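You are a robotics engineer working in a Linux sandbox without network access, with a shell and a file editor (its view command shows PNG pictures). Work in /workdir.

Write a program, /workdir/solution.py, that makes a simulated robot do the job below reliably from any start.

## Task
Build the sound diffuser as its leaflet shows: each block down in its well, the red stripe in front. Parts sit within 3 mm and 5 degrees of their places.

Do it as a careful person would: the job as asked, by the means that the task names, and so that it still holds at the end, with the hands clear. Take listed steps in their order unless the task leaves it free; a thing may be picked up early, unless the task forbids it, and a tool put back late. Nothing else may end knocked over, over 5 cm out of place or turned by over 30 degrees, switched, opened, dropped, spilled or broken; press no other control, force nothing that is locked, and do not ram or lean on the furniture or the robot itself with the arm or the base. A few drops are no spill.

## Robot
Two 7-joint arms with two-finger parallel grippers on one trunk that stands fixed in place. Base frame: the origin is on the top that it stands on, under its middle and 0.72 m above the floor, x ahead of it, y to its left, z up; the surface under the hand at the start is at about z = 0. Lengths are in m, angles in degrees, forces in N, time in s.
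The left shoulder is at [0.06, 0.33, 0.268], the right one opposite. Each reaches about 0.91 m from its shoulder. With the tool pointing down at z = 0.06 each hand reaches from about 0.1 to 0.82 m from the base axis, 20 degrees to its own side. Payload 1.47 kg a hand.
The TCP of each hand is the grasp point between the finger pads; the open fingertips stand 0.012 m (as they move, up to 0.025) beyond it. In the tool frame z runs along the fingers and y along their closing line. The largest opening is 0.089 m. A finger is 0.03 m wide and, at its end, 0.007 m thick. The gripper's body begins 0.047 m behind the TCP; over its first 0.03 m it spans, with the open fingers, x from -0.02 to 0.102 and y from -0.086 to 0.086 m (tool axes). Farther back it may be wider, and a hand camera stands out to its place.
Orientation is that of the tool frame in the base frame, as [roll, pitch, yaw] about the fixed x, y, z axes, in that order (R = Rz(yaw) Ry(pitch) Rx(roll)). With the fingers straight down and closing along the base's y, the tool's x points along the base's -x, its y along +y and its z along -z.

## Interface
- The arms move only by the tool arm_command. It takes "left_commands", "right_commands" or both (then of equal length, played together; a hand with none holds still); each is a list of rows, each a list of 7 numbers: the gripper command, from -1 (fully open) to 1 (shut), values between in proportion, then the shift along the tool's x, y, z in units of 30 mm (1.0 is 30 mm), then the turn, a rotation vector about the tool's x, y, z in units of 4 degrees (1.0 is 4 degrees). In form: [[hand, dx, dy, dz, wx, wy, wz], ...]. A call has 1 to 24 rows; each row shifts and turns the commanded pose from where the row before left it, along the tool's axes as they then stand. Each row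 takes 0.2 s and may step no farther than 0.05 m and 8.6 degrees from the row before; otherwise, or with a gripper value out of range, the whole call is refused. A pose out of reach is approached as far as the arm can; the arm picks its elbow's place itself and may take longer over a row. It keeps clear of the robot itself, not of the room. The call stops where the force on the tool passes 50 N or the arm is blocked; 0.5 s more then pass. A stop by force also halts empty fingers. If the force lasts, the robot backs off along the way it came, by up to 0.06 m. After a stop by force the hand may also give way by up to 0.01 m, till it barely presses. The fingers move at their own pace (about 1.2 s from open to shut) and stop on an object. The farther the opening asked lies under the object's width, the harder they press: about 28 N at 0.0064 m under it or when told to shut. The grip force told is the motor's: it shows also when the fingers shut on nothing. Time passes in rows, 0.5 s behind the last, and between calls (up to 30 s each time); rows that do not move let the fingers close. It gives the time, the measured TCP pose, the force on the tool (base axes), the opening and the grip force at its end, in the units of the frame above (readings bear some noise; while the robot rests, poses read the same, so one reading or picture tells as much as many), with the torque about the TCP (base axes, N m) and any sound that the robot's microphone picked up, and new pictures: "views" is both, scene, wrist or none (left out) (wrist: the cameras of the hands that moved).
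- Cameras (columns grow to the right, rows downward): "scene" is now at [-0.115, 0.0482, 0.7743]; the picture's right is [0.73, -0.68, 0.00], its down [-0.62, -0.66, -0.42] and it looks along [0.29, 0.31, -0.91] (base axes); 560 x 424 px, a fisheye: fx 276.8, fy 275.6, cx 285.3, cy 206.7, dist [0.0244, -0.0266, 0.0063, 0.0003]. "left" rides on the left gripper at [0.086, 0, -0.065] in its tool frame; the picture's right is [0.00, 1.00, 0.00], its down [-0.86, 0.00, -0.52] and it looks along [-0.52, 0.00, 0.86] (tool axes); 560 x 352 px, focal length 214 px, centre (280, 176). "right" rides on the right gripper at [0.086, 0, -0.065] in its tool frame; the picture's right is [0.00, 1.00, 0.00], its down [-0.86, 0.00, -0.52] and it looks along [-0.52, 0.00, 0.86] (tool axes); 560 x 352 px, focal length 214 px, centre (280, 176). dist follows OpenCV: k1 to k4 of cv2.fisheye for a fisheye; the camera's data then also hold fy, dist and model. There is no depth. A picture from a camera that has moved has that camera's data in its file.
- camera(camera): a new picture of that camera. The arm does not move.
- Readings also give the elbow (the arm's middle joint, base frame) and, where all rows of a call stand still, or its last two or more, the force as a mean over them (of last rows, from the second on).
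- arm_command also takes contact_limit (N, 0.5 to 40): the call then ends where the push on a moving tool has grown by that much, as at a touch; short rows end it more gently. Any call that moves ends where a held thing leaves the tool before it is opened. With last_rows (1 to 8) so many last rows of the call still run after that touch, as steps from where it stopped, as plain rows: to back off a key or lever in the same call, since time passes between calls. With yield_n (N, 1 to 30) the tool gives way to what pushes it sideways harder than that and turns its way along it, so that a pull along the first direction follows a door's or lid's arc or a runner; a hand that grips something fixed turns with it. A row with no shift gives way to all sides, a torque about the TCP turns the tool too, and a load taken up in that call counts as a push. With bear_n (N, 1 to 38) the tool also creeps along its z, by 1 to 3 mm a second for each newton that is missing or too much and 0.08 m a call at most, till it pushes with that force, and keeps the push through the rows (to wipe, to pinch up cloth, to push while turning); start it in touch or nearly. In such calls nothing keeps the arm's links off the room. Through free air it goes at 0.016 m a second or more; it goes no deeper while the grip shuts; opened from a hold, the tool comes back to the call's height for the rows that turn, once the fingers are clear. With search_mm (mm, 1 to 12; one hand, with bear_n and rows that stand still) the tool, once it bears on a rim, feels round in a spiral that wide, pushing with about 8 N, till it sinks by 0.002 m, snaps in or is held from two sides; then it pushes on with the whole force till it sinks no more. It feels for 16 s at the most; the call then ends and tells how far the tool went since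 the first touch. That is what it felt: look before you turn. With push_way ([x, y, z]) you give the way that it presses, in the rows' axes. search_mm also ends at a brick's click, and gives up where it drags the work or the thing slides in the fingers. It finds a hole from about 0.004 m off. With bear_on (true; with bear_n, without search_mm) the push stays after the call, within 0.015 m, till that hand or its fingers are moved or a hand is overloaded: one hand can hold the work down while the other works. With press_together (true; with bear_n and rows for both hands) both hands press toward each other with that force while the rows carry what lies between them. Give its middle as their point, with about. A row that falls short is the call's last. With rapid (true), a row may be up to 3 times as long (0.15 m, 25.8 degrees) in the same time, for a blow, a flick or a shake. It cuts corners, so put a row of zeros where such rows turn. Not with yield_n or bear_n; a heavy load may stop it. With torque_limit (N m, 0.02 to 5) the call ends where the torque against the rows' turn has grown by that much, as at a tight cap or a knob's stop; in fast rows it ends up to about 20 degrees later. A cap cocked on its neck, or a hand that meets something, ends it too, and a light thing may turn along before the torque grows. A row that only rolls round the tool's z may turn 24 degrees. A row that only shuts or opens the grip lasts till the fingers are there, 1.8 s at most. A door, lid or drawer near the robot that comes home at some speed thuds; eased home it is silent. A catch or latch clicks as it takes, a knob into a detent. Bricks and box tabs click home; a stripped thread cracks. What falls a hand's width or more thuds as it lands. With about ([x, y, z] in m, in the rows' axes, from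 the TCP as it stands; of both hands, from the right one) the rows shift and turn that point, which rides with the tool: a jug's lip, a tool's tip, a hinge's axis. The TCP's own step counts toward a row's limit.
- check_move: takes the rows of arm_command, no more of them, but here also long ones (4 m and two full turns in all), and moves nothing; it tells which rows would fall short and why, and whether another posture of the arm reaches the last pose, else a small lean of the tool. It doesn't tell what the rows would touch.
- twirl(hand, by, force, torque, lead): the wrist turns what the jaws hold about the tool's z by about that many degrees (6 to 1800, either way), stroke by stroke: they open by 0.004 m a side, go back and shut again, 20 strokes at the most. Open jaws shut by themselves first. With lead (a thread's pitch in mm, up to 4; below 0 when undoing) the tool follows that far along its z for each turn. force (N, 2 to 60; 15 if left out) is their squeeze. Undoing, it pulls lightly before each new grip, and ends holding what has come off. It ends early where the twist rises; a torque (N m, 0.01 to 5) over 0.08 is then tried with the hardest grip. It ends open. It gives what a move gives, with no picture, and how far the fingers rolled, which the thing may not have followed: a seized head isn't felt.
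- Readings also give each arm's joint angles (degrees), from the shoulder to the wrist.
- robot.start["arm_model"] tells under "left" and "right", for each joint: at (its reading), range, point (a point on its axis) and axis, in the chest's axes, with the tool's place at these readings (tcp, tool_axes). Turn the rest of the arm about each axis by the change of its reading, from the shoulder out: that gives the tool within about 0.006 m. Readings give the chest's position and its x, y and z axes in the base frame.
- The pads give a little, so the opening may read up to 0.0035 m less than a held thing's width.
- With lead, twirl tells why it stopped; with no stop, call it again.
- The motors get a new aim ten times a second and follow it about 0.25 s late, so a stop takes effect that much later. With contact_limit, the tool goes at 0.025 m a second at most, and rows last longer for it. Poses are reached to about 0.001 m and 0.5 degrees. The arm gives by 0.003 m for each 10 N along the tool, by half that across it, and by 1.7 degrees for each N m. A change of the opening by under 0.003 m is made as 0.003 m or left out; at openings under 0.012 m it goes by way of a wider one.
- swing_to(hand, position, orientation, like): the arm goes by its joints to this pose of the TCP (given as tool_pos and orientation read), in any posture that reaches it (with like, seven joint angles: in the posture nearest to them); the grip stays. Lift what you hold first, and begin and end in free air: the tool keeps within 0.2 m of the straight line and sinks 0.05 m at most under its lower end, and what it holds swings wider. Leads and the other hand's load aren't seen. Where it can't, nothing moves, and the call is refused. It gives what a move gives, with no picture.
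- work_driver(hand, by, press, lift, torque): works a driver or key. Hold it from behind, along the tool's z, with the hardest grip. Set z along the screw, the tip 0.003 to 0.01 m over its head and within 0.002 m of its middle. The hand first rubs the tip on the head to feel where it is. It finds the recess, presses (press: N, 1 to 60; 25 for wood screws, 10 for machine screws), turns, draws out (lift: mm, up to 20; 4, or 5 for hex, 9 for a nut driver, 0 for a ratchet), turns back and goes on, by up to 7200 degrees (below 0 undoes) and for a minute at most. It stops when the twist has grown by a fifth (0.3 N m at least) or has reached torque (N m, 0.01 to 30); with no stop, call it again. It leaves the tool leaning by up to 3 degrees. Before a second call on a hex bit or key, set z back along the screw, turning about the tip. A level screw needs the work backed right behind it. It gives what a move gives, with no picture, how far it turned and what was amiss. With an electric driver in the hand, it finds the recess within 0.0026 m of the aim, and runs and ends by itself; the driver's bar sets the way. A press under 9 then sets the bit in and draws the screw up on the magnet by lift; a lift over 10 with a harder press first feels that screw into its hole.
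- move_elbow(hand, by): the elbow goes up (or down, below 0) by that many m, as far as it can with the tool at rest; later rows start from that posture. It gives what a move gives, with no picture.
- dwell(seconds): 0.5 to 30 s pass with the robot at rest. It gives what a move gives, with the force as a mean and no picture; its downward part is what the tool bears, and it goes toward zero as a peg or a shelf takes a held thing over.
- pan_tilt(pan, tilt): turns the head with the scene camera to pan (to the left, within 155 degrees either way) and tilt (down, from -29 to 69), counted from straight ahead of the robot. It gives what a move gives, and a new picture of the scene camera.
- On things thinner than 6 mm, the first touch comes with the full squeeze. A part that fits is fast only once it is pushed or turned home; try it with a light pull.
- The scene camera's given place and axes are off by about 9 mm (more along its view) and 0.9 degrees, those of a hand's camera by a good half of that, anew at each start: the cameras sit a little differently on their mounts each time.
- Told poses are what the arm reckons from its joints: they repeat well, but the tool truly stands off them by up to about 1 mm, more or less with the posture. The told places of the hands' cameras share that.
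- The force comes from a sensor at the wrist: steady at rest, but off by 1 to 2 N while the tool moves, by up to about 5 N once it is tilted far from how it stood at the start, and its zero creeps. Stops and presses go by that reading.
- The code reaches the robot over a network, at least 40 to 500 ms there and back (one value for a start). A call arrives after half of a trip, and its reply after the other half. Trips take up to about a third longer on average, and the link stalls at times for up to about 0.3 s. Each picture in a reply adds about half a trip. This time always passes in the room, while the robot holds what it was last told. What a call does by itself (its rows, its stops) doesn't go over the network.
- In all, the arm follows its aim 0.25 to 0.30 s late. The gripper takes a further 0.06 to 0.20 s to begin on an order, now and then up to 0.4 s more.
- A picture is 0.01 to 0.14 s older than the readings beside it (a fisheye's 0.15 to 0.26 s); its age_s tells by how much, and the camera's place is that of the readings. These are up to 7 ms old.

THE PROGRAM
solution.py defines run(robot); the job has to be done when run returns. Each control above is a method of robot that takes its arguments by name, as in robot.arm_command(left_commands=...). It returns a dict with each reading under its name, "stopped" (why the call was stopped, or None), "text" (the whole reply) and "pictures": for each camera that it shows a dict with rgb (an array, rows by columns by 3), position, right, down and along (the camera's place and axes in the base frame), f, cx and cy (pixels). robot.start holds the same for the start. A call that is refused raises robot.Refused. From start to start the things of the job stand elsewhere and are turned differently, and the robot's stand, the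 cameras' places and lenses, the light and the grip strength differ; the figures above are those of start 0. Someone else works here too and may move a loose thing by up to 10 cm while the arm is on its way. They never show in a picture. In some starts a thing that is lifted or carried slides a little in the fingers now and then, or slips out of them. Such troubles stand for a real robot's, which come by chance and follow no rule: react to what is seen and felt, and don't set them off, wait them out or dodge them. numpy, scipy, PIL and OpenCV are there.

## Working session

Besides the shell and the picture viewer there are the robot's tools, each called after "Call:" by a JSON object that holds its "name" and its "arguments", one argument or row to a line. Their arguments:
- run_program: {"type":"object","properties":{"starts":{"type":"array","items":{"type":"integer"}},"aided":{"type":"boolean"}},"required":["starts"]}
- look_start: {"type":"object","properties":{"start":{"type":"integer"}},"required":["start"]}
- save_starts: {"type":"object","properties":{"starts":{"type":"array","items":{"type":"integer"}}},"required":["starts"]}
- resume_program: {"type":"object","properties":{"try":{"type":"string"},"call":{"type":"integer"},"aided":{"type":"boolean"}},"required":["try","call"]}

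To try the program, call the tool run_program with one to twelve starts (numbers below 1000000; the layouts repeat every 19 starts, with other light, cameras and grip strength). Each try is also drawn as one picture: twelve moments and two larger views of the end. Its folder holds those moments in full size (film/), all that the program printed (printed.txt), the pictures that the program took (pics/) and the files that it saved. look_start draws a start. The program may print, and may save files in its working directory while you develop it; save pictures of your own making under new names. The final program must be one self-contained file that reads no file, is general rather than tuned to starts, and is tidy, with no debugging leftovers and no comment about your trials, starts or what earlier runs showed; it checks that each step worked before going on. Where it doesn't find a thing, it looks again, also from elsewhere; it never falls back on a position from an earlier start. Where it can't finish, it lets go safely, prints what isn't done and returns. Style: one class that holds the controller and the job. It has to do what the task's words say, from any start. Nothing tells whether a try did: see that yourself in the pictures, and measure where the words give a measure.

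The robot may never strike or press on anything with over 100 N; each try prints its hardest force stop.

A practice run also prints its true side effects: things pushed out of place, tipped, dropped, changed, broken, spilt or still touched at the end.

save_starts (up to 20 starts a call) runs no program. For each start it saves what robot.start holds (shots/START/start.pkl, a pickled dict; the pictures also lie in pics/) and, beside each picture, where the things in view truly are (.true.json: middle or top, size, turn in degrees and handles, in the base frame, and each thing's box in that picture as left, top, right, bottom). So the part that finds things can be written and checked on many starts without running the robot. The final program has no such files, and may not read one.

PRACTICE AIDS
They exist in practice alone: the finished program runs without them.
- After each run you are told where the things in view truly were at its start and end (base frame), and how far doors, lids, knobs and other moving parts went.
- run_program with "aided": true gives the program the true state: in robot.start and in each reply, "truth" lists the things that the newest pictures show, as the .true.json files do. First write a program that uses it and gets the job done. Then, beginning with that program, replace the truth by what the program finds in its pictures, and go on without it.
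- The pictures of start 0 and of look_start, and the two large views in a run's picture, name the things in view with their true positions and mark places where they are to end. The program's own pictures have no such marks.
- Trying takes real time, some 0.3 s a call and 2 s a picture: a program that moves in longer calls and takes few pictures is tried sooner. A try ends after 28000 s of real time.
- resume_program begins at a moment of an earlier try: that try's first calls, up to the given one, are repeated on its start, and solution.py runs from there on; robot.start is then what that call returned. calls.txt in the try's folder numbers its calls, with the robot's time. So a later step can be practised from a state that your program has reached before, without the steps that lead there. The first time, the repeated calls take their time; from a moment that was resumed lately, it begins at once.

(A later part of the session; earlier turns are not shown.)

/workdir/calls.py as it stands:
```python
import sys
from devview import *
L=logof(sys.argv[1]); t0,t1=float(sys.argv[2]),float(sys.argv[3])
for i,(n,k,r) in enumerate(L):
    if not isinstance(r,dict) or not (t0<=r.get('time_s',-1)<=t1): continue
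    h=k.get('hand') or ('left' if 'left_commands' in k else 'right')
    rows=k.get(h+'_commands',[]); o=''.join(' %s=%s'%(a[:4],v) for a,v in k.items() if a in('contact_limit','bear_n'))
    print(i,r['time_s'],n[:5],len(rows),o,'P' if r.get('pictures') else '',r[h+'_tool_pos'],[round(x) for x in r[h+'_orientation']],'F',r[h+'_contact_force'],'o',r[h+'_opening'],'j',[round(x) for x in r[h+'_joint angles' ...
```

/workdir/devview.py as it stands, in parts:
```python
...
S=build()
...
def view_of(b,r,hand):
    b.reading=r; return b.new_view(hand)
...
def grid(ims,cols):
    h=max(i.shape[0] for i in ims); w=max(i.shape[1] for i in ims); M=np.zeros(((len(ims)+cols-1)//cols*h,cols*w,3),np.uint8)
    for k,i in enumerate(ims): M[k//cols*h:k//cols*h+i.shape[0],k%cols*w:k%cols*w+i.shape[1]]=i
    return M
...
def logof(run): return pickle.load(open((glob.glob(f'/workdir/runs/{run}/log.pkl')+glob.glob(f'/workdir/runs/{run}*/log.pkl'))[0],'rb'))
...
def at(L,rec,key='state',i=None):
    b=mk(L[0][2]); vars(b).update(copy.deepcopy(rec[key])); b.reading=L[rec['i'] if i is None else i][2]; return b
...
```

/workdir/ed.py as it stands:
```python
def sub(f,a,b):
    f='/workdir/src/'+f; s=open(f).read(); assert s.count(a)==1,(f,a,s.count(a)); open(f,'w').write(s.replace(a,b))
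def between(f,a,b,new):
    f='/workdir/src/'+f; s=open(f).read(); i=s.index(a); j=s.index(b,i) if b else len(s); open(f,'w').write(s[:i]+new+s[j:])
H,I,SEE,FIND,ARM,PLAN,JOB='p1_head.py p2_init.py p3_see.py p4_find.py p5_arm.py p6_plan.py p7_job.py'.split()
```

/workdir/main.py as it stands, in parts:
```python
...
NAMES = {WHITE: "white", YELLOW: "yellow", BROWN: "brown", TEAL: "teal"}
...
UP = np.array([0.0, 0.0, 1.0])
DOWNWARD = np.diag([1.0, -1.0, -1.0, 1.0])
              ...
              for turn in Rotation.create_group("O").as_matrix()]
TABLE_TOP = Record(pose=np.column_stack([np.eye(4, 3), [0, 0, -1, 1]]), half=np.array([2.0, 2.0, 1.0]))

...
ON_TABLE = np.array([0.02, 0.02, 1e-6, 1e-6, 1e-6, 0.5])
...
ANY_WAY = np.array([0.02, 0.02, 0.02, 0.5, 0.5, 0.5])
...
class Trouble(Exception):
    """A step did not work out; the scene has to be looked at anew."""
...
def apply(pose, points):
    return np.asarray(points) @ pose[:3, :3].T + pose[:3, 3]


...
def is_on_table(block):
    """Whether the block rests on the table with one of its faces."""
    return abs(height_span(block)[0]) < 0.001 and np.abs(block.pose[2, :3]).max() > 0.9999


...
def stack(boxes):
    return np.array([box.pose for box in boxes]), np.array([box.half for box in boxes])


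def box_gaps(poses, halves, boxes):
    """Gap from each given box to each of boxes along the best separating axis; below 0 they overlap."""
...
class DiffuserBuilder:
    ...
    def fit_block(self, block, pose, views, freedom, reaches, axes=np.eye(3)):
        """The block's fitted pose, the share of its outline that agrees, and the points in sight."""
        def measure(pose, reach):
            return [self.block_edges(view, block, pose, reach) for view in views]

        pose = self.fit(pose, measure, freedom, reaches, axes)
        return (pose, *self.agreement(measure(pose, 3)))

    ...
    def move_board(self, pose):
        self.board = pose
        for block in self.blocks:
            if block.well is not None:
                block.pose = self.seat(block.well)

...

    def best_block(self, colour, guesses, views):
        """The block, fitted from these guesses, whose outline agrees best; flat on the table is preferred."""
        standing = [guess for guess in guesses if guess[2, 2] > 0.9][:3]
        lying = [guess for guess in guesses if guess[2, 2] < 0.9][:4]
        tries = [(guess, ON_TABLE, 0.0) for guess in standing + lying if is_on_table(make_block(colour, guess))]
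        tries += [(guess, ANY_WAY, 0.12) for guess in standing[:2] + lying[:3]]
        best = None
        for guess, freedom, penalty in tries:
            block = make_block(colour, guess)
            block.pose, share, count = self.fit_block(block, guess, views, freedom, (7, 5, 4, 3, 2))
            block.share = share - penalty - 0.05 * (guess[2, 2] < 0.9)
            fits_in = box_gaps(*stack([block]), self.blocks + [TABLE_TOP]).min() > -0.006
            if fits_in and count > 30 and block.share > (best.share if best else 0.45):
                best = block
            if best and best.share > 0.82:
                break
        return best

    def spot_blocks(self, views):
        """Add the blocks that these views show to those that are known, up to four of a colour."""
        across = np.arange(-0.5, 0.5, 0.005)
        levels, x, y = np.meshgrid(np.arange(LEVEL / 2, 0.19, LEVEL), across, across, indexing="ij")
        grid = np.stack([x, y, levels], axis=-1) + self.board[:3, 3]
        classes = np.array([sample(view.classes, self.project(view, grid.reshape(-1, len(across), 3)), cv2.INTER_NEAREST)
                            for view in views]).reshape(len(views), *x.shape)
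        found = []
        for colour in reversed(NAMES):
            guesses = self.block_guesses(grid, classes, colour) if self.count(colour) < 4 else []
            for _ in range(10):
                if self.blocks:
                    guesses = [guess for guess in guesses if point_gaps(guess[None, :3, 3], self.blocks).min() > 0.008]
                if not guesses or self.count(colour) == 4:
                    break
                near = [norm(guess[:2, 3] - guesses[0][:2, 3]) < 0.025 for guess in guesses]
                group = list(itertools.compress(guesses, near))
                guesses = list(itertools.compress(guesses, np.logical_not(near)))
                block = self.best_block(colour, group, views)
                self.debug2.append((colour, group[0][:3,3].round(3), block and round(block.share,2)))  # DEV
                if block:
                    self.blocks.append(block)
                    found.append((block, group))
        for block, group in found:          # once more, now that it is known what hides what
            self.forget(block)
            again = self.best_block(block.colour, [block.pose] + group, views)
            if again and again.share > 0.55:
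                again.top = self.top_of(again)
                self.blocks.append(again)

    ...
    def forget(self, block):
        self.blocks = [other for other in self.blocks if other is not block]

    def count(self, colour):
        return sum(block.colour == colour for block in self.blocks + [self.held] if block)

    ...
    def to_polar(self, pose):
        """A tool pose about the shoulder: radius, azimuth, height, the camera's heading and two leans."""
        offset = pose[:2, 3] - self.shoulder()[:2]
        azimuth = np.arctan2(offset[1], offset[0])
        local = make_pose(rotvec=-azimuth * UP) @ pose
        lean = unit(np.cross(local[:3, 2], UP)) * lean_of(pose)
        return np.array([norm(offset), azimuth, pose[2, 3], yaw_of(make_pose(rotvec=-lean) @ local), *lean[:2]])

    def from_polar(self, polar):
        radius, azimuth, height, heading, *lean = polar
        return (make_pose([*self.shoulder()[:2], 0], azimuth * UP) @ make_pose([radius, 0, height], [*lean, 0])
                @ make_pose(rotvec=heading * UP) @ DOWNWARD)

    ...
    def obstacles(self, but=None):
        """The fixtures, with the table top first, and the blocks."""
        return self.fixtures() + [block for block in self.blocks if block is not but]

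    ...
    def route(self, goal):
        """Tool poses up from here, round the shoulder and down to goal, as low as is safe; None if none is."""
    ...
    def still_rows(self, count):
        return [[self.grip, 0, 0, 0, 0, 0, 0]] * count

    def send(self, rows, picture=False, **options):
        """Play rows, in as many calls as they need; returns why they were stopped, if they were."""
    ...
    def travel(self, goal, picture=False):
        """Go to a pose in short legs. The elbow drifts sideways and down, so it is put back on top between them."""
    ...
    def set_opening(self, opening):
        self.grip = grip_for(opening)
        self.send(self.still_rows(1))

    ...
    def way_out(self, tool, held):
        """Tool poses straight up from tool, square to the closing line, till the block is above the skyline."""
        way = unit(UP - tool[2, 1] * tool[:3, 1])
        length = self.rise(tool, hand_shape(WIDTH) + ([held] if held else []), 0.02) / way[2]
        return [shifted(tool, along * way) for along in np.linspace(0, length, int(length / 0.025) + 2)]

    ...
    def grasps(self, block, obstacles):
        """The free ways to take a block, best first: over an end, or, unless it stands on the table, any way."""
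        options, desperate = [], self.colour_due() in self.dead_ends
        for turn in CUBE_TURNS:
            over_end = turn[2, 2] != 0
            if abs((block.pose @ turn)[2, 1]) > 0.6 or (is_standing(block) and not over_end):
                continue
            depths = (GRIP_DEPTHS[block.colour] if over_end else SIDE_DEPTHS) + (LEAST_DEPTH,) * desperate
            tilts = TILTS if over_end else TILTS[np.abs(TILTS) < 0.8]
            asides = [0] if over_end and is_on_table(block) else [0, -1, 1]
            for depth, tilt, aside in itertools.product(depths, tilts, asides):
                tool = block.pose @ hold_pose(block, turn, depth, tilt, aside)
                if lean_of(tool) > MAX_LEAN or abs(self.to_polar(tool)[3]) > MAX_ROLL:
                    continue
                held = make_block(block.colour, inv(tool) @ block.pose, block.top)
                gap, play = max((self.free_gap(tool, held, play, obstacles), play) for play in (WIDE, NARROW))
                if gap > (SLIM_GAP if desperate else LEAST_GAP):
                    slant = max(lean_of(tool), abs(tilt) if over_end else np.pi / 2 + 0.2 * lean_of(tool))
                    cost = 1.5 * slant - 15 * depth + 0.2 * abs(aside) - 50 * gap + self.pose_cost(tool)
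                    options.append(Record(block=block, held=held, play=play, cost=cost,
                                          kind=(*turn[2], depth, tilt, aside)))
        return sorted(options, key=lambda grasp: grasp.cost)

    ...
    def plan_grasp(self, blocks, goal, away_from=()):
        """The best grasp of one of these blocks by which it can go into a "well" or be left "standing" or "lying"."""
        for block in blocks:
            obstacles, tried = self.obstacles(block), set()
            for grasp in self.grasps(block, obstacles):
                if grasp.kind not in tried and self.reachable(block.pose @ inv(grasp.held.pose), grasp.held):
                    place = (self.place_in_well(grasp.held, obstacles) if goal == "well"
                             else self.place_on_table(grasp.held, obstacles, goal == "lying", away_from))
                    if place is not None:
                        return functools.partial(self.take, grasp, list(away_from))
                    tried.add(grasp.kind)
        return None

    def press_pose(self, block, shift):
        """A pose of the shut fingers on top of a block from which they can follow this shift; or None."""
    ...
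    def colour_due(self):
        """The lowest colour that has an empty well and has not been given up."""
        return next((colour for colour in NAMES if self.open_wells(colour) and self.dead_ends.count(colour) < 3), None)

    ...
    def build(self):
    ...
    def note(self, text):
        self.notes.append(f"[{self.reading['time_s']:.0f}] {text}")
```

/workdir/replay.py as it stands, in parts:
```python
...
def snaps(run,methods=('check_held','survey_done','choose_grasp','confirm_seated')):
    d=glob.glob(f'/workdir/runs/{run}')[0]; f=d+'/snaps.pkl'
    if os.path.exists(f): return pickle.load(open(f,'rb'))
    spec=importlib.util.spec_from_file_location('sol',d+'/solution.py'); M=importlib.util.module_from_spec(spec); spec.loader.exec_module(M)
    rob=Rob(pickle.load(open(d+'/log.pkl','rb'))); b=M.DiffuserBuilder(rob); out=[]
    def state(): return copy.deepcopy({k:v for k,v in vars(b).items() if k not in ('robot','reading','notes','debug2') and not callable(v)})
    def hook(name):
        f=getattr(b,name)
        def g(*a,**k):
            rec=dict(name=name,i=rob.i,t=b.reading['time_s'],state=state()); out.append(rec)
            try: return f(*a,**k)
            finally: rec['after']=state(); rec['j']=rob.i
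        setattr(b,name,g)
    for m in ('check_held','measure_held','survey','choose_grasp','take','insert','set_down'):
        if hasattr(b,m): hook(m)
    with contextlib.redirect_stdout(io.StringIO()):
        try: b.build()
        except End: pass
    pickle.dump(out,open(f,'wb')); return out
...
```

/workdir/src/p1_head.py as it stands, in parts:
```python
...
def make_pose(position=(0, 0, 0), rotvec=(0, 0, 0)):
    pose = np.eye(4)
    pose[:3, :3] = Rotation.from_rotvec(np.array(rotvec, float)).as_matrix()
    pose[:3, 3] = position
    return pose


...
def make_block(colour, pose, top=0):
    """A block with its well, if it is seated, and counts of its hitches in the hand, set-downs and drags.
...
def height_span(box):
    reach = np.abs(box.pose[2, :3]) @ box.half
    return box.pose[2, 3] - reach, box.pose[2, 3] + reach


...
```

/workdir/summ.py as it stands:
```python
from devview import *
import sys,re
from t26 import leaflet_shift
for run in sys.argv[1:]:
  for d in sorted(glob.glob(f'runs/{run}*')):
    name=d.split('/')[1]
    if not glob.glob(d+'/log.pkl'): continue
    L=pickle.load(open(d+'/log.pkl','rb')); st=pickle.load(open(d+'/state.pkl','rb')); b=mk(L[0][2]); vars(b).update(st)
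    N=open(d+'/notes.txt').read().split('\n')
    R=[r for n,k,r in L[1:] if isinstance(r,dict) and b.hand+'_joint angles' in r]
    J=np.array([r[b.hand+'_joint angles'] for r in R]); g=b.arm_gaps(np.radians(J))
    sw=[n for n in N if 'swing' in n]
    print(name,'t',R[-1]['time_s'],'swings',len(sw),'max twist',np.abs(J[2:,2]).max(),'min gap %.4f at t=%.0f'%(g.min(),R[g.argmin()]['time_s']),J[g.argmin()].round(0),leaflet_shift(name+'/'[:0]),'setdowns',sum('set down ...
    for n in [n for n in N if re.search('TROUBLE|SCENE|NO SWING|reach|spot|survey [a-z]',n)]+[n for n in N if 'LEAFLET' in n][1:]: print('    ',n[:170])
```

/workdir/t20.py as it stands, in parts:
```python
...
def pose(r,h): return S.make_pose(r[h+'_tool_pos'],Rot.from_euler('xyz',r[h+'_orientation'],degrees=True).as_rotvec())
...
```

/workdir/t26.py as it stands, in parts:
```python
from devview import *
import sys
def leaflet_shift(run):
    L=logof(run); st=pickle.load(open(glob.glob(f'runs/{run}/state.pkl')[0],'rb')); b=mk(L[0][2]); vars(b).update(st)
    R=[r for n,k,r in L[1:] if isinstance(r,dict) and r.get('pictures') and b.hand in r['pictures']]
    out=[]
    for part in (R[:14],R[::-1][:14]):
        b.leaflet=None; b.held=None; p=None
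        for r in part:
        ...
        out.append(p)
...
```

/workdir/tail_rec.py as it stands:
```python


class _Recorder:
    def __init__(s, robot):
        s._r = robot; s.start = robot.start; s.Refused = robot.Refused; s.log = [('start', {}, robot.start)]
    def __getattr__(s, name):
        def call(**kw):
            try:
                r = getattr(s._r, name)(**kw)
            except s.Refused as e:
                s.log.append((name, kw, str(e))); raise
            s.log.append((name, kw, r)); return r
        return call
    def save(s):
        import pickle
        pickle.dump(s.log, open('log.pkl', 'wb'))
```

```bash
cd /workdir; cat > e7.py <<'E'
from ed import *
sub(PLAN,'kind=(*turn[2], depth, tilt, aside)))','kind=(*turn[2], depth, tilt)))')
sub(PLAN,'''                    tried.add(grasp.kind)
''','''                    tried.add(grasp.kind)
                    if len(tried) > 30:
                        break
''')
sub(JOB,'''            for block in self.blocks:
                block.top = 0
''','''            for block in self.blocks:
                block.top *= self.dead_ends.count(colour) < 2
''')
sub(JOB,'self.dead_ends.count(colour) < 3','self.dead_ends.count(colour) < 4')
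E
python3 e7.py; export OMP_NUM_THREADS=1 OPENBLAS_NUM_THREADS=1
cat > t37.py <<'E'
from devview import *
import time
from scipy.spatial.transform import Rotation as Rot
run='018_start10'
L=logof(run); sv=[s for s in snaps(run) if s['name']=='survey']
for s,true in ((sv[1],[0.369,0.253,0.035]),(sv[7],[0.369,0.24,0.031])):
    b=at(L,s,'after')
    V=[view_of(b,L[i][2],b.hand) for i in range(s['i']+1,s['j']+1) if isinstance(L[i][2],dict) and L[i][2].get('pictures')]
    yb=[k for k in b.blocks if k.colour==S.YELLOW and np.linalg.norm(k.pose[:2,3]-[0.375,0.245])<0.04][0]; b.forget(yb)
    rec=[]; orig=b.best_block
    def hook(c,g,v): rec.append((c,g)); return orig(c,g,v)
    b.best_block=hook; b.spot_blocks(V); b.best_block=orig
    k=b.blocks[-1]; print('found',k.pose[:3,3],k.share); b.forget(k)
    G=rec[0][1]; print([(g[:3,3].round(3).tolist(),round(g[2,2])) for g in G[:6]])
    res=[]; t=time.time()
    for R in Rot.random(60,random_state=1):
        g=S.make_pose(G[0][:3,3],R.as_rotvec()); blk=S.make_block(S.YELLOW,g); g[2,3]-=min(S.height_span(blk)[0],0)
        p,sh,n=b.fit_block(blk,g,V,S.ANY_WAY,(12,9,7,5,4,3,2)); res.append((round(sh,2),n,int(1000*np.linalg.norm(p[:3,3]-true)),int(np.degrees(np.arccos(abs(p[2,2]))))))
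    print('%.1fs'%(time.time()-t),[tuple(map(float,r)) for r in sorted(res,reverse=True)[:24]])
E
python3 t37.py
```

```text
found [0.3807 0.2553 0.0585] 0.59875
[([0.374, 0.244, 0.026], 1), ([0.374, 0.244, 0.026], 1), ([0.369, 0.239, 0.02], 0), ([0.369, 0.239, 0.02], 0), ([0.374, 0.244, 0.026], 1), ([0.384, 0.249, 0.05], 1)]
2.8s [(0.95, 81.0, 8.0, 40.0), (0.94, 83.0, 8.0, 40.0), (0.93, 88.0, 7.0, 42.0), (0.93, 87.0, 8.0, 41.0), (0.93, 87.0, 8.0, 40.0), (0.93, 86.0, 8.0, 41.0), (0.93, 85.0, 8.0, 42.0), (0.93, 84.0, 8.0, 40.0), (0.93, 84.0, 8.0, 40.0), (0.93, 84.0, 8.0, 40.0), (0.93, 84.0, 8.0, 40.0), (0.91, 82.0, 3.0, 59.0), (0.91, 82.0, 3.0, 59.0), (0.91, 82.0, 3.0, 59.0), (0.91, 80.0, 2.0, 57.0), (0.91, 80.0, 2.0, 57.0), (0.91, 80.0, 2.0, 57.0), (0.91, 80.0, 2.0, 57.0), (0.91, 74.0, 2.0, 58.0), (0.9, 81.0, 2.0, 57.0), (0.9, 81.0, 1.0, 58.0), (0.9, 81.0, 1.0, 58.0), (0.9, 81.0, 1.0, 58.0), (0.88, 90.0, 8.0, 45.0)]
found [0.4057 0.1565 0.02  ] 0.95
[([0.379, 0.235, 0.026], 1), ([0.379, 0.235, 0.026], 1), ([0.374, 0.235, 0.02], 0), ([0.379, 0.235, 0.026], 1), ([0.374, 0.235, 0.02], 0), ([0.374, 0.235, 0.02], 0)]
2.7s [(0.95, 91.0, 0.0, 50.0), (0.93, 91.0, 2.0, 42.0), (0.92, 93.0, 1.0, 47.0), (0.92, 93.0, 1.0, 47.0), (0.92, 92.0, 1.0, 48.0), (0.92, 92.0, 1.0, 48.0), (0.92, 92.0, 1.0, 47.0), (0.92, 92.0, 1.0, 47.0), (0.92, 92.0, 1.0, 47.0), (0.92, 92.0, 1.0, 47.0), (0.92, 92.0, 1.0, 47.0), (0.92, 92.0, 1.0, 47.0), (0.82, 102.0, 8.0, 40.0), (0.82, 101.0, 9.0, 39.0), (0.82, 99.0, 8.0, 42.0), (0.82, 99.0, 8.0, 42.0), (0.82, 99.0, 8.0, 41.0), (0.82, 99.0, 7.0, 43.0), (0.81, 100.0, 8.0, 41.0), (0.81, 100.0, 7.0, 43.0), (0.81, 100.0, 7.0, 43.0), (0.8, 105.0, 12.0, 29.0), (0.76, 93.0, 5.0, 67.0), (0.74, 94.0, 3.0, 54.0)]
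```

```bash
cd /workdir; cat > e8.py <<'E'
from ed import *
between(FIND,'    def best_block(','    def spot_blocks(','''    def best_block(self, colour, guesses, views):
        """The block, fitted from these guesses, whose outline agrees best; flat on the table is preferred."""
        standing = [guess for guess in guesses if guess[2, 2] > 0.9][:3]
        lying = [guess for guess in guesses if guess[2, 2] < 0.9][:4]
        flat = [guess for guess in standing + lying if is_on_table(make_block(colour, guess))]
        leaning = [make_pose(guesses[0][:3, 3] + 0.006 * UP, turn) for turn in SPREAD_TURNS]
        best, most = None, 0.0
        for index, guess in enumerate(flat + standing[:2] + lying[:3] + leaning):
            free = index >= len(flat)
            if (best and best.share > 0.82) or (index > len(flat) + 5 and most < 0.4):
                break
            block = make_block(colour, guess)
            block.pose, share, count = self.fit_block(block, guess, views, ANY_WAY if free else ON_TABLE,
                                                      (12, 9) * free + (7, 5, 4, 3, 2))
            gap = box_gaps(*stack([block]), self.obstacles()[:1] + self.blocks).min()
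            block.share, most = share - (0.17 if free else 0.05 * (guess[2, 2] < 0.9)), max(most, share)
            if gap > -0.006 and count > 30 and block.share > (best.share if best else 0.45):
                best = block
        return best

''')
sub(FIND,'self.obstacles()[:1] + self.blocks','[TABLE_TOP] + self.blocks')
sub(H,'''TABLE_TOP = Record(''','''SPREAD_TURNS = Rotation.random(24, 1).as_rotvec()
TABLE_TOP = Record(''')
E
python3 e8.py
cat > tail_stage.py <<'E'


class Stager(DiffuserBuilder):
    """Practice only: lets blocks fall at awkward places to exercise the recovery."""
    def __init__(s, robot):
        super().__init__(robot); s.rng = np.random.default_rng(int(1e4 * abs(robot.start['left_tool_pos'][0])) + SEED); s.staged = set()
    def insert(s, well, tool):
        n = sum(k.well is not None for k in s.blocks)
        if n in s.staged or n not in STAGE:
            return super().insert(well, tool)
        s.staged.add(n); r = s.rng
        for _ in range(30):
            mode = r.choice(['board', 'edge', 'leaflet'], p=[.45, .35, .2])
            if mode == 'leaflet':
                p = apply(s.leaflet, [r.uniform(-.17, .17), r.uniform(-.03, .02), 0])
            else:
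                q = r.uniform(-.08, .08, 2)
                if mode == 'edge': q[r.integers(2)] = r.choice([-1, 1]) * r.uniform(.1, .125)
                p = apply(s.board, [*q, 0])
            t = s.from_polar([*s.to_polar(make_pose(p) @ DOWNWARD)[:2], 0.1, r.uniform(-1.5, 1.5), *r.normal(size=2) * .3])
            t = s.way_out(t, s.held)[-1]
            if s.route(t) is not None: break
        s.travel(t); s.note(f"STAGED {mode} {NAMES[s.held.colour]} {p.round(3)}")
        s.set_opening(0.08); s.send(s.still_rows(3))
        raise Trouble("staged drop")


def run(robot):
    import time, pickle
    rec = _Recorder(robot); b = Stager(rec); t = time.process_time()
    try:
        b.build()
    finally:
        rec.save(); open('notes.txt', 'w').write('\n'.join(b.notes) + '\n')
        pickle.dump({k: v for k, v in vars(b).items() if k not in ('robot', 'reading')}, open('state.pkl', 'wb'))
        print('cpu %.0f' % (time.process_time() - t))
E
cat > mkstage.sh <<'E'
cd /workdir; python3 -c "import devview" && (cat main.py tail_rec.py; echo "SEED=$1; STAGE=$2"; cat tail_stage.py) > solution.py
E
sed -i 's/b=M.DiffuserBuilder(rob)/b=getattr(M,"Stager",M.DiffuserBuilder)(rob)/; s/'"'choose_grasp','take'"'/'"'choose_grasp','plan_step','drag','take'"'/' replay.py
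bash mkstage.sh 0 "(1,2,3,5,6,7,9,10,13,14)"; python3 -m py_compile solution.py; export OMP_NUM_THREADS=1; python3 t37.py | grep found
```

```text
found [0.3684 0.251  0.0367] 0.7905263157894736
found [0.3689 0.2392 0.0322] 0.7547311827956988
```

Call:
{"name": "run_program", "arguments": {
  "starts": [13,12],
  "aided": true
}}

```text
start 13: the program ran to its end; ended at 2198 s after 1013 calls; force stops 0; side effects: none; picture: runs/020_start13/film.png
truly, at the start (base frame, m): diffuser board middle [0.476, 0.375, 0.019], turned 93.0 degrees; white diffuser block middle [0.679, 0.288, 0.015], turned 80.0 degrees; white diffuser block middle [0.658, 0.546, 0.015], turned 103.0 degrees; white diffuser block middle [0.574, 0.203, 0.015], turned 55.0 degrees; white diffuser block middle [0.483, 0.698, 0.015], turned 166.0 degrees; yellow diffuser block middle [0.5, 0.227, 0.026], turned -160.0 degrees; yellow diffuser block middle [0.663, 0.417, 0.026], turned 80.0 degrees; yellow diffuser block middle [0.395, 0.23, 0.026], turned 78.0 degrees; yellow diffuser block middle [0.504, 0.533, 0.026], turned 121.0 degrees; brown diffuser block middle [0.503, 0.136, 0.037], turned 87.0 degrees; brown diffuser block middle [0.387, 0.532, 0.037], turned 68.0 degrees; brown diffuser block middle [0.689, 0.164, 0.037], turned 95.0 degrees; brown diffuser block middle [0.521, 0.608, 0.037], turned 94.0 degrees; teal diffuser block middle [0.436, 0.149, 0.048], turned 95.0 degrees; teal diffuser block middle [0.52, 0.026, 0.048], turned 94.0 degrees; teal diffuser block middle [0.378, 0.613, 0.048], turned 103.0 degrees
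truly, at the end (base frame, m): 
Trying again: staged drop.
Trying again: staged drop.
Trying again: staged drop.
Trying again: staged drop.
Trying again: staged drop.
Trying again: staged drop.
Trying again: staged drop.
Trying again: staged drop.
Trying again: staged drop.
Trying again: stopped in row 6 (left hand): the held thing left the tool; the commanded pose is now the measured one.
Done: all 16 blocks are down in their wells.
cpu 157

start 12: the program ran to its end; ended at 2338 s after 1072 calls; force stops 0; side effects: none; picture: runs/020_start12/film.png
truly, at the start (base frame, m): diffuser board middle [0.337, -0.421, 0.019], turned -87.0 degrees; white diffuser block middle [0.208, -0.277, 0.015], turned -86.0 degrees; white diffuser block middle [0.185, -0.625, 0.015], turned -83.0 degrees; white diffuser block middle [0.276, -0.254, 0.015], turned 96.0 degrees; white diffuser block middle [0.215, -0.69, 0.015], turned -63.0 degrees; yellow diffuser block middle [0.336, -0.264, 0.026], turned -95.0 degrees; yellow diffuser block middle [0.281, -0.582, 0.026], turned 38.0 degrees; yellow diffuser block middle [0.431, -0.263, 0.026], turned 106.0 degrees; yellow diffuser block middle [0.373, -0.606, 0.026], turned -107.0 degrees; brown diffuser block middle [0.416, -0.152, 0.037], turned -97.0 degrees; brown diffuser block middle [0.441, -0.617, 0.037], turned -90.0 degrees; brown diffuser block middle [0.233, -0.132, 0.037], turned -127.0 degrees; brown diffuser block middle [0.342, -0.679, 0.037], turned -25.0 degrees; teal diffuser block middle [0.503, -0.186, 0.048], turned -99.0 degrees; teal diffuser block middle [0.355, -0.134, 0.048], turned -86.0 degrees; teal diffuser block middle [0.418, -0.696, 0.048], turned -141.0 degrees
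truly, at the end (base frame, m): 
Trying again: staged drop.
Trying again: staged drop.
Trying again: stopped in row 5 (right hand): the held thing left the tool; the commanded pose is now the measured one.
Trying again: staged drop.
Trying again: staged drop.
Trying again: staged drop.
Trying again: stopped in row 4 (right hand): the held thing left the tool; the commanded pose is now the measured one.
Trying again: staged drop.
Trying again: the hand did not get down to the block.
Trying again: stopped in row 6 (right hand): the held thing left the tool; the commanded pose is now the measured one.
Trying again: stopped in row 3 (right hand): the held thing left the tool; the commanded pose is now the measured one.
Trying again: staged drop.
Trying again: staged drop.
Trying again: staged drop.
Done: all 16 blocks are down in their wells.
cpu 171
```

```bash
cd /workdir; python3 summ.py 020 | grep -v "staged drop" | cut -c1-150 | grep -v "survey"; for r in 13 12; do grep -v "seated\|swing\|\] board\|push.*high -\?0\.\|held.*fits 5" runs/020_start$r/notes.txt | awk '/STAGED|TROUBLE/{f=1} f' | grep "STAGED\|survey\|drag\|set down\|take\|TROUBLE" | grep -v "staged drop\|take \[ *0. *0. *1. *0.0[0-9]* *0. *\]" | cut -c1-110 | sed 's/  */ /g' | tr '\n' '|' | sed 's/|\(\[[0-9]*\] STAGED\)/\n\1/g' | sed 's/ views 6 count 16//g; s/ lean 0//g; s/0\.\([0-9]\)/.\1/g' | cut -c1-520; echo; done
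```

```text
020_start12 t 2337.5 swings 83 max twist 47.6 min gap 0.0717 at t=1247 [-31.  36.   2.  94. -17.  68. 155.] leaflet moved 3.1 mm 0.3 deg setdowns 16 r
     [387] TROUBLE stopped in row 5 (right hand): the held thing left the tool; the commanded pose is now the measured one
     [1183] TROUBLE stopped in row 4 (right hand): the held thing left the tool; the commanded pose is now the measured one
     [1415] TROUBLE the hand did not get down to the block
     [1557] TROUBLE stopped in row 6 (right hand): the held thing left the tool; the commanded pose is now the measured one
     [1615] TROUBLE stopped in row 3 (right hand): the held thing left the tool; the commanded pose is now the measured one
020_start13 t 2197.8 swings 89 max twist 43.0 min gap 0.0017 at t=1712 [ -48.   43.    4.   90.   26.   78. -146.] leaflet moved 11.2 mm 4.5 deg setdo
     [2052] TROUBLE stopped in row 6 (left hand): the held thing left the tool; the commanded pose is now the measured one
     [1650] LEAFLET [0.323 0.384]
[134] STAGED edge white [.477 .267 0. ]|[180] survey w[.508 .273 .06 ]24|[192] take [ 0. 0. 1. 0. .011 -.244] .024 cost -.40|[220] take [0. 0. 1. 0. .014 0. ] .024 cost -.82
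[234] STAGED board white [.487 .38 0. ]|[276] survey w[.466 .35 .054]89|[295] take [ 0. 0. -1. 0. .014 -1.309] .01 cost 1.76|[318] set down at [.688 .296 .02 ] high 1.6 lean 15|[326] take [ 0. 0. -1. 0. .011 -.873] .024 cost .92|[354] set down at [.688 .296 .015] high -.7 lean 50|[366] take [ 0. 0. -1. 0. .014 0. ] .024 cost -.82|[407] take [0. 0. 1. 0. .014 0. ] .024 cost -.82
[421] STAGED edge white [.52 .479 0. ]|[467] survey w[.53 .513 .02 ]90|[490] take [1. 0. 0. 0. .011 0. ] .01 cost 2.02|[511] set down at [.688 .296 .02 ] high -.0|[530] take [ 0. 0. -1. 0. .011 -.873] .024 cost .92|[556] set down at [.688 .296 .015] high -.2 lean 50|[568] take [ 0. 0. -1. 0. .014 0. ] .024 cost -.82|[599] take [0. 0. 1. 0. .028 0. ] .024 cost -1.02|[630] take [-0. 0. 1. 0. .028 0. ] .024 cost -1.02
[645] STAGED leaflet yellow [.324 .336 0. ]|[727] survey y[.347 .335 .02 ]90 views 8 count 16|[740] take [ 0. 0. -1. 0. .018 -1.571] .024 cost 1.49|[764] set down at [.688 .296 .02 ] high .4|[782] take [ 0. 0. -1. 0. .028 .698] .024 cost .50|[808] set down at [.688 .296 .026] high .3 lean 40|[824] take [0. 0. 1. 0. .028 0. ] .024 cost -1.02|[859] take [0. 0. 1. 0. .028 0. ] .024 cost -1.02
[872] STAGED edge yellow [.373 .318 0. ]|[916] survey y[.354 .31 .02 ]90|[932] take [-1. 0. 0. 0. .011 -.122] .01 cost 1.98|[954] set down at [.668 .476 .02 ] high .7 lean 8|[972] take [ 0. 0. 1. 0. .028 -1.047] .024 cost .56|[996] set down at [.668 .476 .026] high .4 lean 60|[1006] take [0. 0. 1. 0. .028 0. ] .024 cost -1.02|[1034] take [ 0. 0. -1. 0. .028 0. ] .024 cost -1.02
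[1049] STAGED edge yellow [ .443 .48 -0. ]|[1092] survey b[.351 .549 .036]57 y[.472 .604 .02 ]90|[1118] take [ 0. 0. -1. 0. .014 1.571] .024 cost 1.77|[1154] set down at [.668 .476 .02 ] high -.1|[1167] take [0. 1. 0. 0. .018 0. ] .024 cost 1.69|[1191] set down at [.688 .296 .02 ] high .1|[1203] take [0. 0. 1. 0. .028 .698] .024 cost .50|[1231] set down at [.688 .296 .026] high .5 lean 40|[1241] take [-0. 0. 1. 0. .028 0. ] .024 cost -1.02|[1280] take [0. 0. 1. 0. .028 .873] .024 cost .40|[1306] set down at [.668 .
[1365] STAGED edge brown [ .407 .494 -0. ]|[1408] survey b[.338 .526 .038]51|[1436] drag [.141 .076 0. ] at [ .0004 -.0006 -.0141] F [.3, .0, -1.2]|[1476] survey b[.35 .53 .02]90|[1488] take [ 0. 1. 0. 0. .011 -.244] .024 cost 2.29|[1512] set down at [.528 .576 .02 ] high .1 lean 14|[1527] take [0. 0. 1. 0. .028 .873] .024 cost .40|[1554] set down at [.528 .576 .037] high -.4 lean 50|[1566] take [0. 0. 1. 0. .028 0. ] .024 cost -1.02|[1597] take [0. 0. 1. 0. .018 0. ] .024 cost -.87
[1609] STAGED board brown [.417 .407 0. ]|[1650] survey b[.464 .38 .076]90|[1666] take [0. 0. 1. 0. .028 1.309] .024 cost 1.54|[1687] set down at [.488 .576 .02 ] high .6 lean 15|[1706] take [ 0. 0. -1. 0. .028 .873] .024 cost .44|[1734] set down at [.488 .576 .037] high .3 lean 50|[1741] take [ 0. 0. -1. 0. .018 0. ] .024 cost -.87|[1774] take [0. 0. 1. 0. .018 0. ] .024 cost -.87|[1811] take [-0. 0. 1. 0. .028 0. ] .024 cost -1.02|[1852] take [0. 0. 1. 0. .028 0. ] .024 cost -1.02
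[1870] STAGED board teal [.426 .427 0. ]|[1913] survey t[.413 .546 .02 ]90|[1929] take [ 0. 0. 1. 0. .028 -.873] .01 cost .64|[1956] set down at [.488 .176 .048] high 5.6 lean 50|[1996] survey|[2009] take [-0. 0. 1. 0. .028 0. ] .024 cost -1.02|[2041] take [0. 0. 1. 0. .028 0. ] .024 cost -1.02|[2052] TROUBLE stopped in row 6 (left hand): the held thing left the tool; the commanded pose is now the measu|[2094] survey|[2106] take [-0. 0. 1. 0. .028 0. ] .024 cost -.83|[2136] take [0. 0. 1. 0. .028 0. ] .024 cost -1.

[173] STAGED board white [ .284 -.347 0. ]|[214] survey w[ .234 -.399 .054]2|[233] take [0. 0. 1. 0. .011 .122] .024 cost -.58|[267] take [-0. 0. 1. 0. .014 0. ] .024 cost -.82
[282] STAGED leaflet white [ .462 -.477 0. ]|[319] survey w[ .485 -.546 .03 ]90|[338] take [0. 0. 1. 0. .014 0. ] .024 cost -.82|[371] take [0. 0. 1. 0. .014 0. ] .024 cost -.81|[387] TROUBLE stopped in row 5 (right hand): the held thing left the tool; the commanded pose is now the measu|[424] survey w[ .485 -.547 .03 ]90|[438] take [ 0. 0. -1. 0. .014 1.047] .01 cost 1.30|[468] set down at [ .185 -.542 .02 ] high -1.0 lean 30|[485] take [-0. 0. 1. 0. .028 0. ] .024 cost -1.02|[504] set down at [ .225 -.682 .037] h
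[690] STAGED edge white [ .428 -.376 0. ]|[730] survey w[ .471 -.423 .019]11|[745] take [-0. 0. 1. 0. .011 -.524] .024 cost .54|[770] set down at [ .245 -.622 .015] high .4 lean 31|[778] take [-0. 0. 1. 0. .014 0. ] .024 cost -.82|[824] take [-0. 0. 1. 0. .028 0. ] .024 cost -1.02|[882] take [-0. 0. 1. 0. .028 0. ] .024 cost -.91
[900] STAGED edge yellow [ .446 -.42 0. ]|[944] survey|[953] take [0. 0. 1. 0. .028 0. ] .024 cost -1.02|[992] take [ 0. 0. 1. 0. .014 -.244] .024 cost .01
[1009] STAGED board yellow [ .392 -.351 0. ]|[1050] survey y[ .367 -.334 .058]90|[1067] take [ 0. 0. 1. 0. .028 -1.047] .024 cost .69|[1090] set down at [ .225 -.622 .02 ] high .8 lean 30|[1104] take [ 0. 0. -1. 0. .028 .698] .024 cost .50|[1128] set down at [ .245 -.622 .026] high .6 lean 40|[1138] take [ 0. 0. -1. 0. .028 0. ] .024 cost -1.02|[1173] take [-0. 0. 1. 0. .018 0. ] .024 cost -.87|[1183] TROUBLE stopped in row 4 (right hand): the held thing left the tool; the commanded pose is now the meas|[1220] surv
[1350] STAGED edge brown [ .436 -.36 0. ]|[1391] survey b[ .464 -.345 .02 ]90|[1409] take [ 0. 1. 0. 0. .011 -.524] .024 cost 2.13|[1415] TROUBLE the hand did not get down to the block|[1454] survey b[ .464 -.345 .02 ]90|[1466] take [ 0. 1. 0. 0. .011 -.524] .024 cost 3.14|[1492] set down at [ .245 -.622 .02 ] high -.2 lean 29|[1512] take [ 0. 0. -1. 0. .028 .873] .024 cost .40|[1535] set down at [ .245 -.622 .037] high .7 lean 50|[1547] take [ 0. 0. -1. 0. .028 0. ] .024 cost -1.02|[1557] TROUBLE stopped in row 6 
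[1718] STAGED board brown [ .25 -.37 0. ]|[1759] survey b[ .276 -.096 .02 ]90|[1784] take [0. 0. 1. 0. .028 .873] .024 cost .43|[1816] set down at [ .325 -.622 .037] high .7 lean 50|[1822] take [0. 0. 1. 0. .018 0. ] .024 cost -.87|[1850] take [0. 0. 1. 0. .018 0. ] .024 cost -.87|[1881] take [-0. 0. 1. 0. .028 0. ] .024 cost -1.02|[1915] take [0. 0. 1. 0. .028 0. ] .024 cost -1.02
[1929] STAGED board teal [ .365 -.447 0. ]|[1971] survey t[ .355 -.407 .1 ]44|[1990] take [-0. 0. -1. 0. .018 .384] .024 cost -.28|[2014] set down at [ .325 -.622 .048] high 1.6 lean 22|[2026] take [ 0. 0. -1. 0. .028 0. ] .024 cost -1.02|[2058] take [0. 0. 1. 0. .028 0. ] .024 cost -1.02
[2076] STAGED leaflet teal [ .52 -.616 0. ]|[2115] survey t[ .497 -.711 .02 ]90|[2130] take [ 0. 0. -1. 0. .018 -1.309] .024 cost 1.09|[2152] set down at [ .325 -.622 .02 ] high -.3 lean 15|[2165] take [ 0. 0. -1. 0. .028 .873] .024 cost .42|[2192] set down at [ .325 -.622 .048] high 8.2 lean 50|[2230] survey|[2239] take [ 0. 0. -1. 0. .028 0. ] .024 cost -1.02|[2279] take [-0. 0. 1. 0. .028 0. ] .024 cost -1.02|[2338] survey|
```

```bash
cd /workdir; python3 calls.py 020_start12 1405 1420 150 | cut -c1-330; python3 calls.py 020_start13 1425 1442 | cut -c1-200; grep -n "LEAFLET" runs/020_start13/notes.txt; grep "\[14[0-9][0-9]\]" runs/020_start12/notes.txt | grep -v seated | cut -c1-150 | head -20; python3 - <<'E'
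from devview import *
ims=[]
for run in ('020_start13','020_start12'):
    L=logof(run); R=[r for n,k,r in L[1:] if isinstance(r,dict) and r.get('pictures')]
    for r in (R[-4],R[-3]): ims.append(np.ascontiguousarray(list(r['pictures'].values())[0]['rgb'][:,:,::-1]))
cv2.imwrite('tmp.png',grid(ims,2))
E
```

```text
633 1406.0 arm_c 6   [0.4245, -0.3723, 0.1883] [-167, -18, -39] F [-0.6, -0.1, -0.3] o 0.0881 j [-12, -32, 5, 161, 9, 29, 23] 
634 1408.0 arm_c 6   [0.4559, -0.3453, 0.1497] [180, -30, 2] F [-0.7, -0.1, -0.4] o 0.0881 j [3, -21, -6, 166, 5, 5, -10] 
635 1409.4 arm_c 3  P [0.4557, -0.3455, 0.1482] [-180, -30, 2] F [-0.7, 0.1, 0.0] o 0.0881 j [4, -20, -6, 165, 6, 5, -10] 
637 1415.2 arm_c 7  cont=5.0  [0.4543, -0.3461, 0.0511] [180, -30, 1] F [0.0, -0.3, 0.5] o 0.0881 j [27, 7, -36, 166, -21, -22, 13] stopped in row 7 (right hand): the force on the tool changed by as much as was asked; the commanded pose now lies on the row's line, as far along as t
638 1416.6 arm_c 3   [0.4524, -0.3459, 0.1482] [180, -30, 0] F [-0.8, 0.0, -0.9] o 0.0881 j [-4, -21, 4, 166, 14, 5, -14] 
639 1418.7 arm_c 6   [0.4208, -0.3724, 0.1909] [167, -18, 33] F [-1.1, -0.2, -0.2] o 0.0881 j [-5, -34, -2, 162, 0, 29, -38] 
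639 1426.2 arm_c 6   [0.3622, 0.5127, 0.1672] [180, 0, 50] F [0.6, 0.0, -1.8] o 0.0 j [-20, -18, -10, 146, -4, 52, 22] 
640 1427.5 swing 0   [0.3619, 0.5125, 0.1669] [180, 0, 50] F [0.4, -0.1, -1.4] o 0.0 j [-31, -18, 0, 146, 0, 52, 19] 
641 1429.1 arm_c 4   [0.3382, 0.5263, 0.1437] [180, 0, 35] F [0.3, 0.0, -1.8] o 0.0 j [-31, -18, -5, 150, -2, 48, 2] 
642 1430.6 arm_c 3  P [0.338, 0.5277, 0.1444] [180, 0, 35] F [0.2, 0.0, -1.2] o 0.0 j [-31, -18, -5, 150, -2, 48, 1] 
643 1434.3 arm_c 4  cont=5.0  [0.3377, 0.5249, 0.0845] [180, 0, 35] F [0.4, 0.1, -1.5] o 0.0 j [-30, -10, -5, 155, -1, 35, 1] 
644 1436.0 arm_c 4  bear=5.0  [0.3381, 0.5253, 0.0742] [180, 0, 35] F [0.3, 0.0, -1.2] o 0.0 j [-30, -8, -5, 155, -1, 33, 1] 
645 1437.2 arm_c 2   [0.3373, 0.525, 0.1431] [180, 0, 35] F [0.3, -0.2, -1.4] o 0.0 j [-30, -19, -5, 151, -2, 48, 2] 
646 1439.3 arm_c 6   [0.3863, 0.4953, 0.1915] [180, 0, 66] F [-0.1, -0.1, -1.6] o 0.0 j [-31, -18, 4, 141, 1, 56, 38] 
647 1441.4 arm_c 6   [0.4315, 0.4543, 0.2374] [180, 0, 96] F [0.3, 0.1, -1.8] o 0.0 j [-32, -16, 12, 131, 4, 64, 74] 
3:[42] LEAFLET [0.324 0.373]
269:[1650] LEAFLET [0.323 0.384]
[1409] approach brown at [ 0.4625 -0.3456  0.02  ] moved 1.5 lean 30 heading 5
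[1409] take [ 0.     1.     0.     0.     0.011 -0.524] 0.024 cost 2.13
[1415] TROUBLE the hand did not get down to the block
[1427] swing [  12  -43  -21  137  -14   85 -119] [ -16  -39   -2  137   -1   82 -134] 1.8 s None
[1432] swing [-12 -25  23 126  10  78 -89] [ 17 -23   0 126   0  77 -79] 1.5 s None
[1454] survey b[ 0.464 -0.345  0.02 ]90 views 6 count 16
[1466] approach brown at [ 0.4627 -0.3456  0.02  ] moved 1.1 lean 30 heading 4
[1466] take [ 0.     1.     0.     0.     0.011 -0.524] 0.024 cost 3.14
[1480] swing [-37 -29  25 164   8  19  15] [-18 -27   1 163 -20  20  35] 1.6 s None
[1485] held [ 0.8  0.  -0.5] [ 0.1 -0.  -0.4] share 0.86 fits 10
[1492] set down at [ 0.245 -0.622  0.02 ] high -0.2 lean 29
[1499] swing [-60 -22  17 158 -35  41 103] [-43 -20   0 157 -43  45 109] 1.4 s None
```

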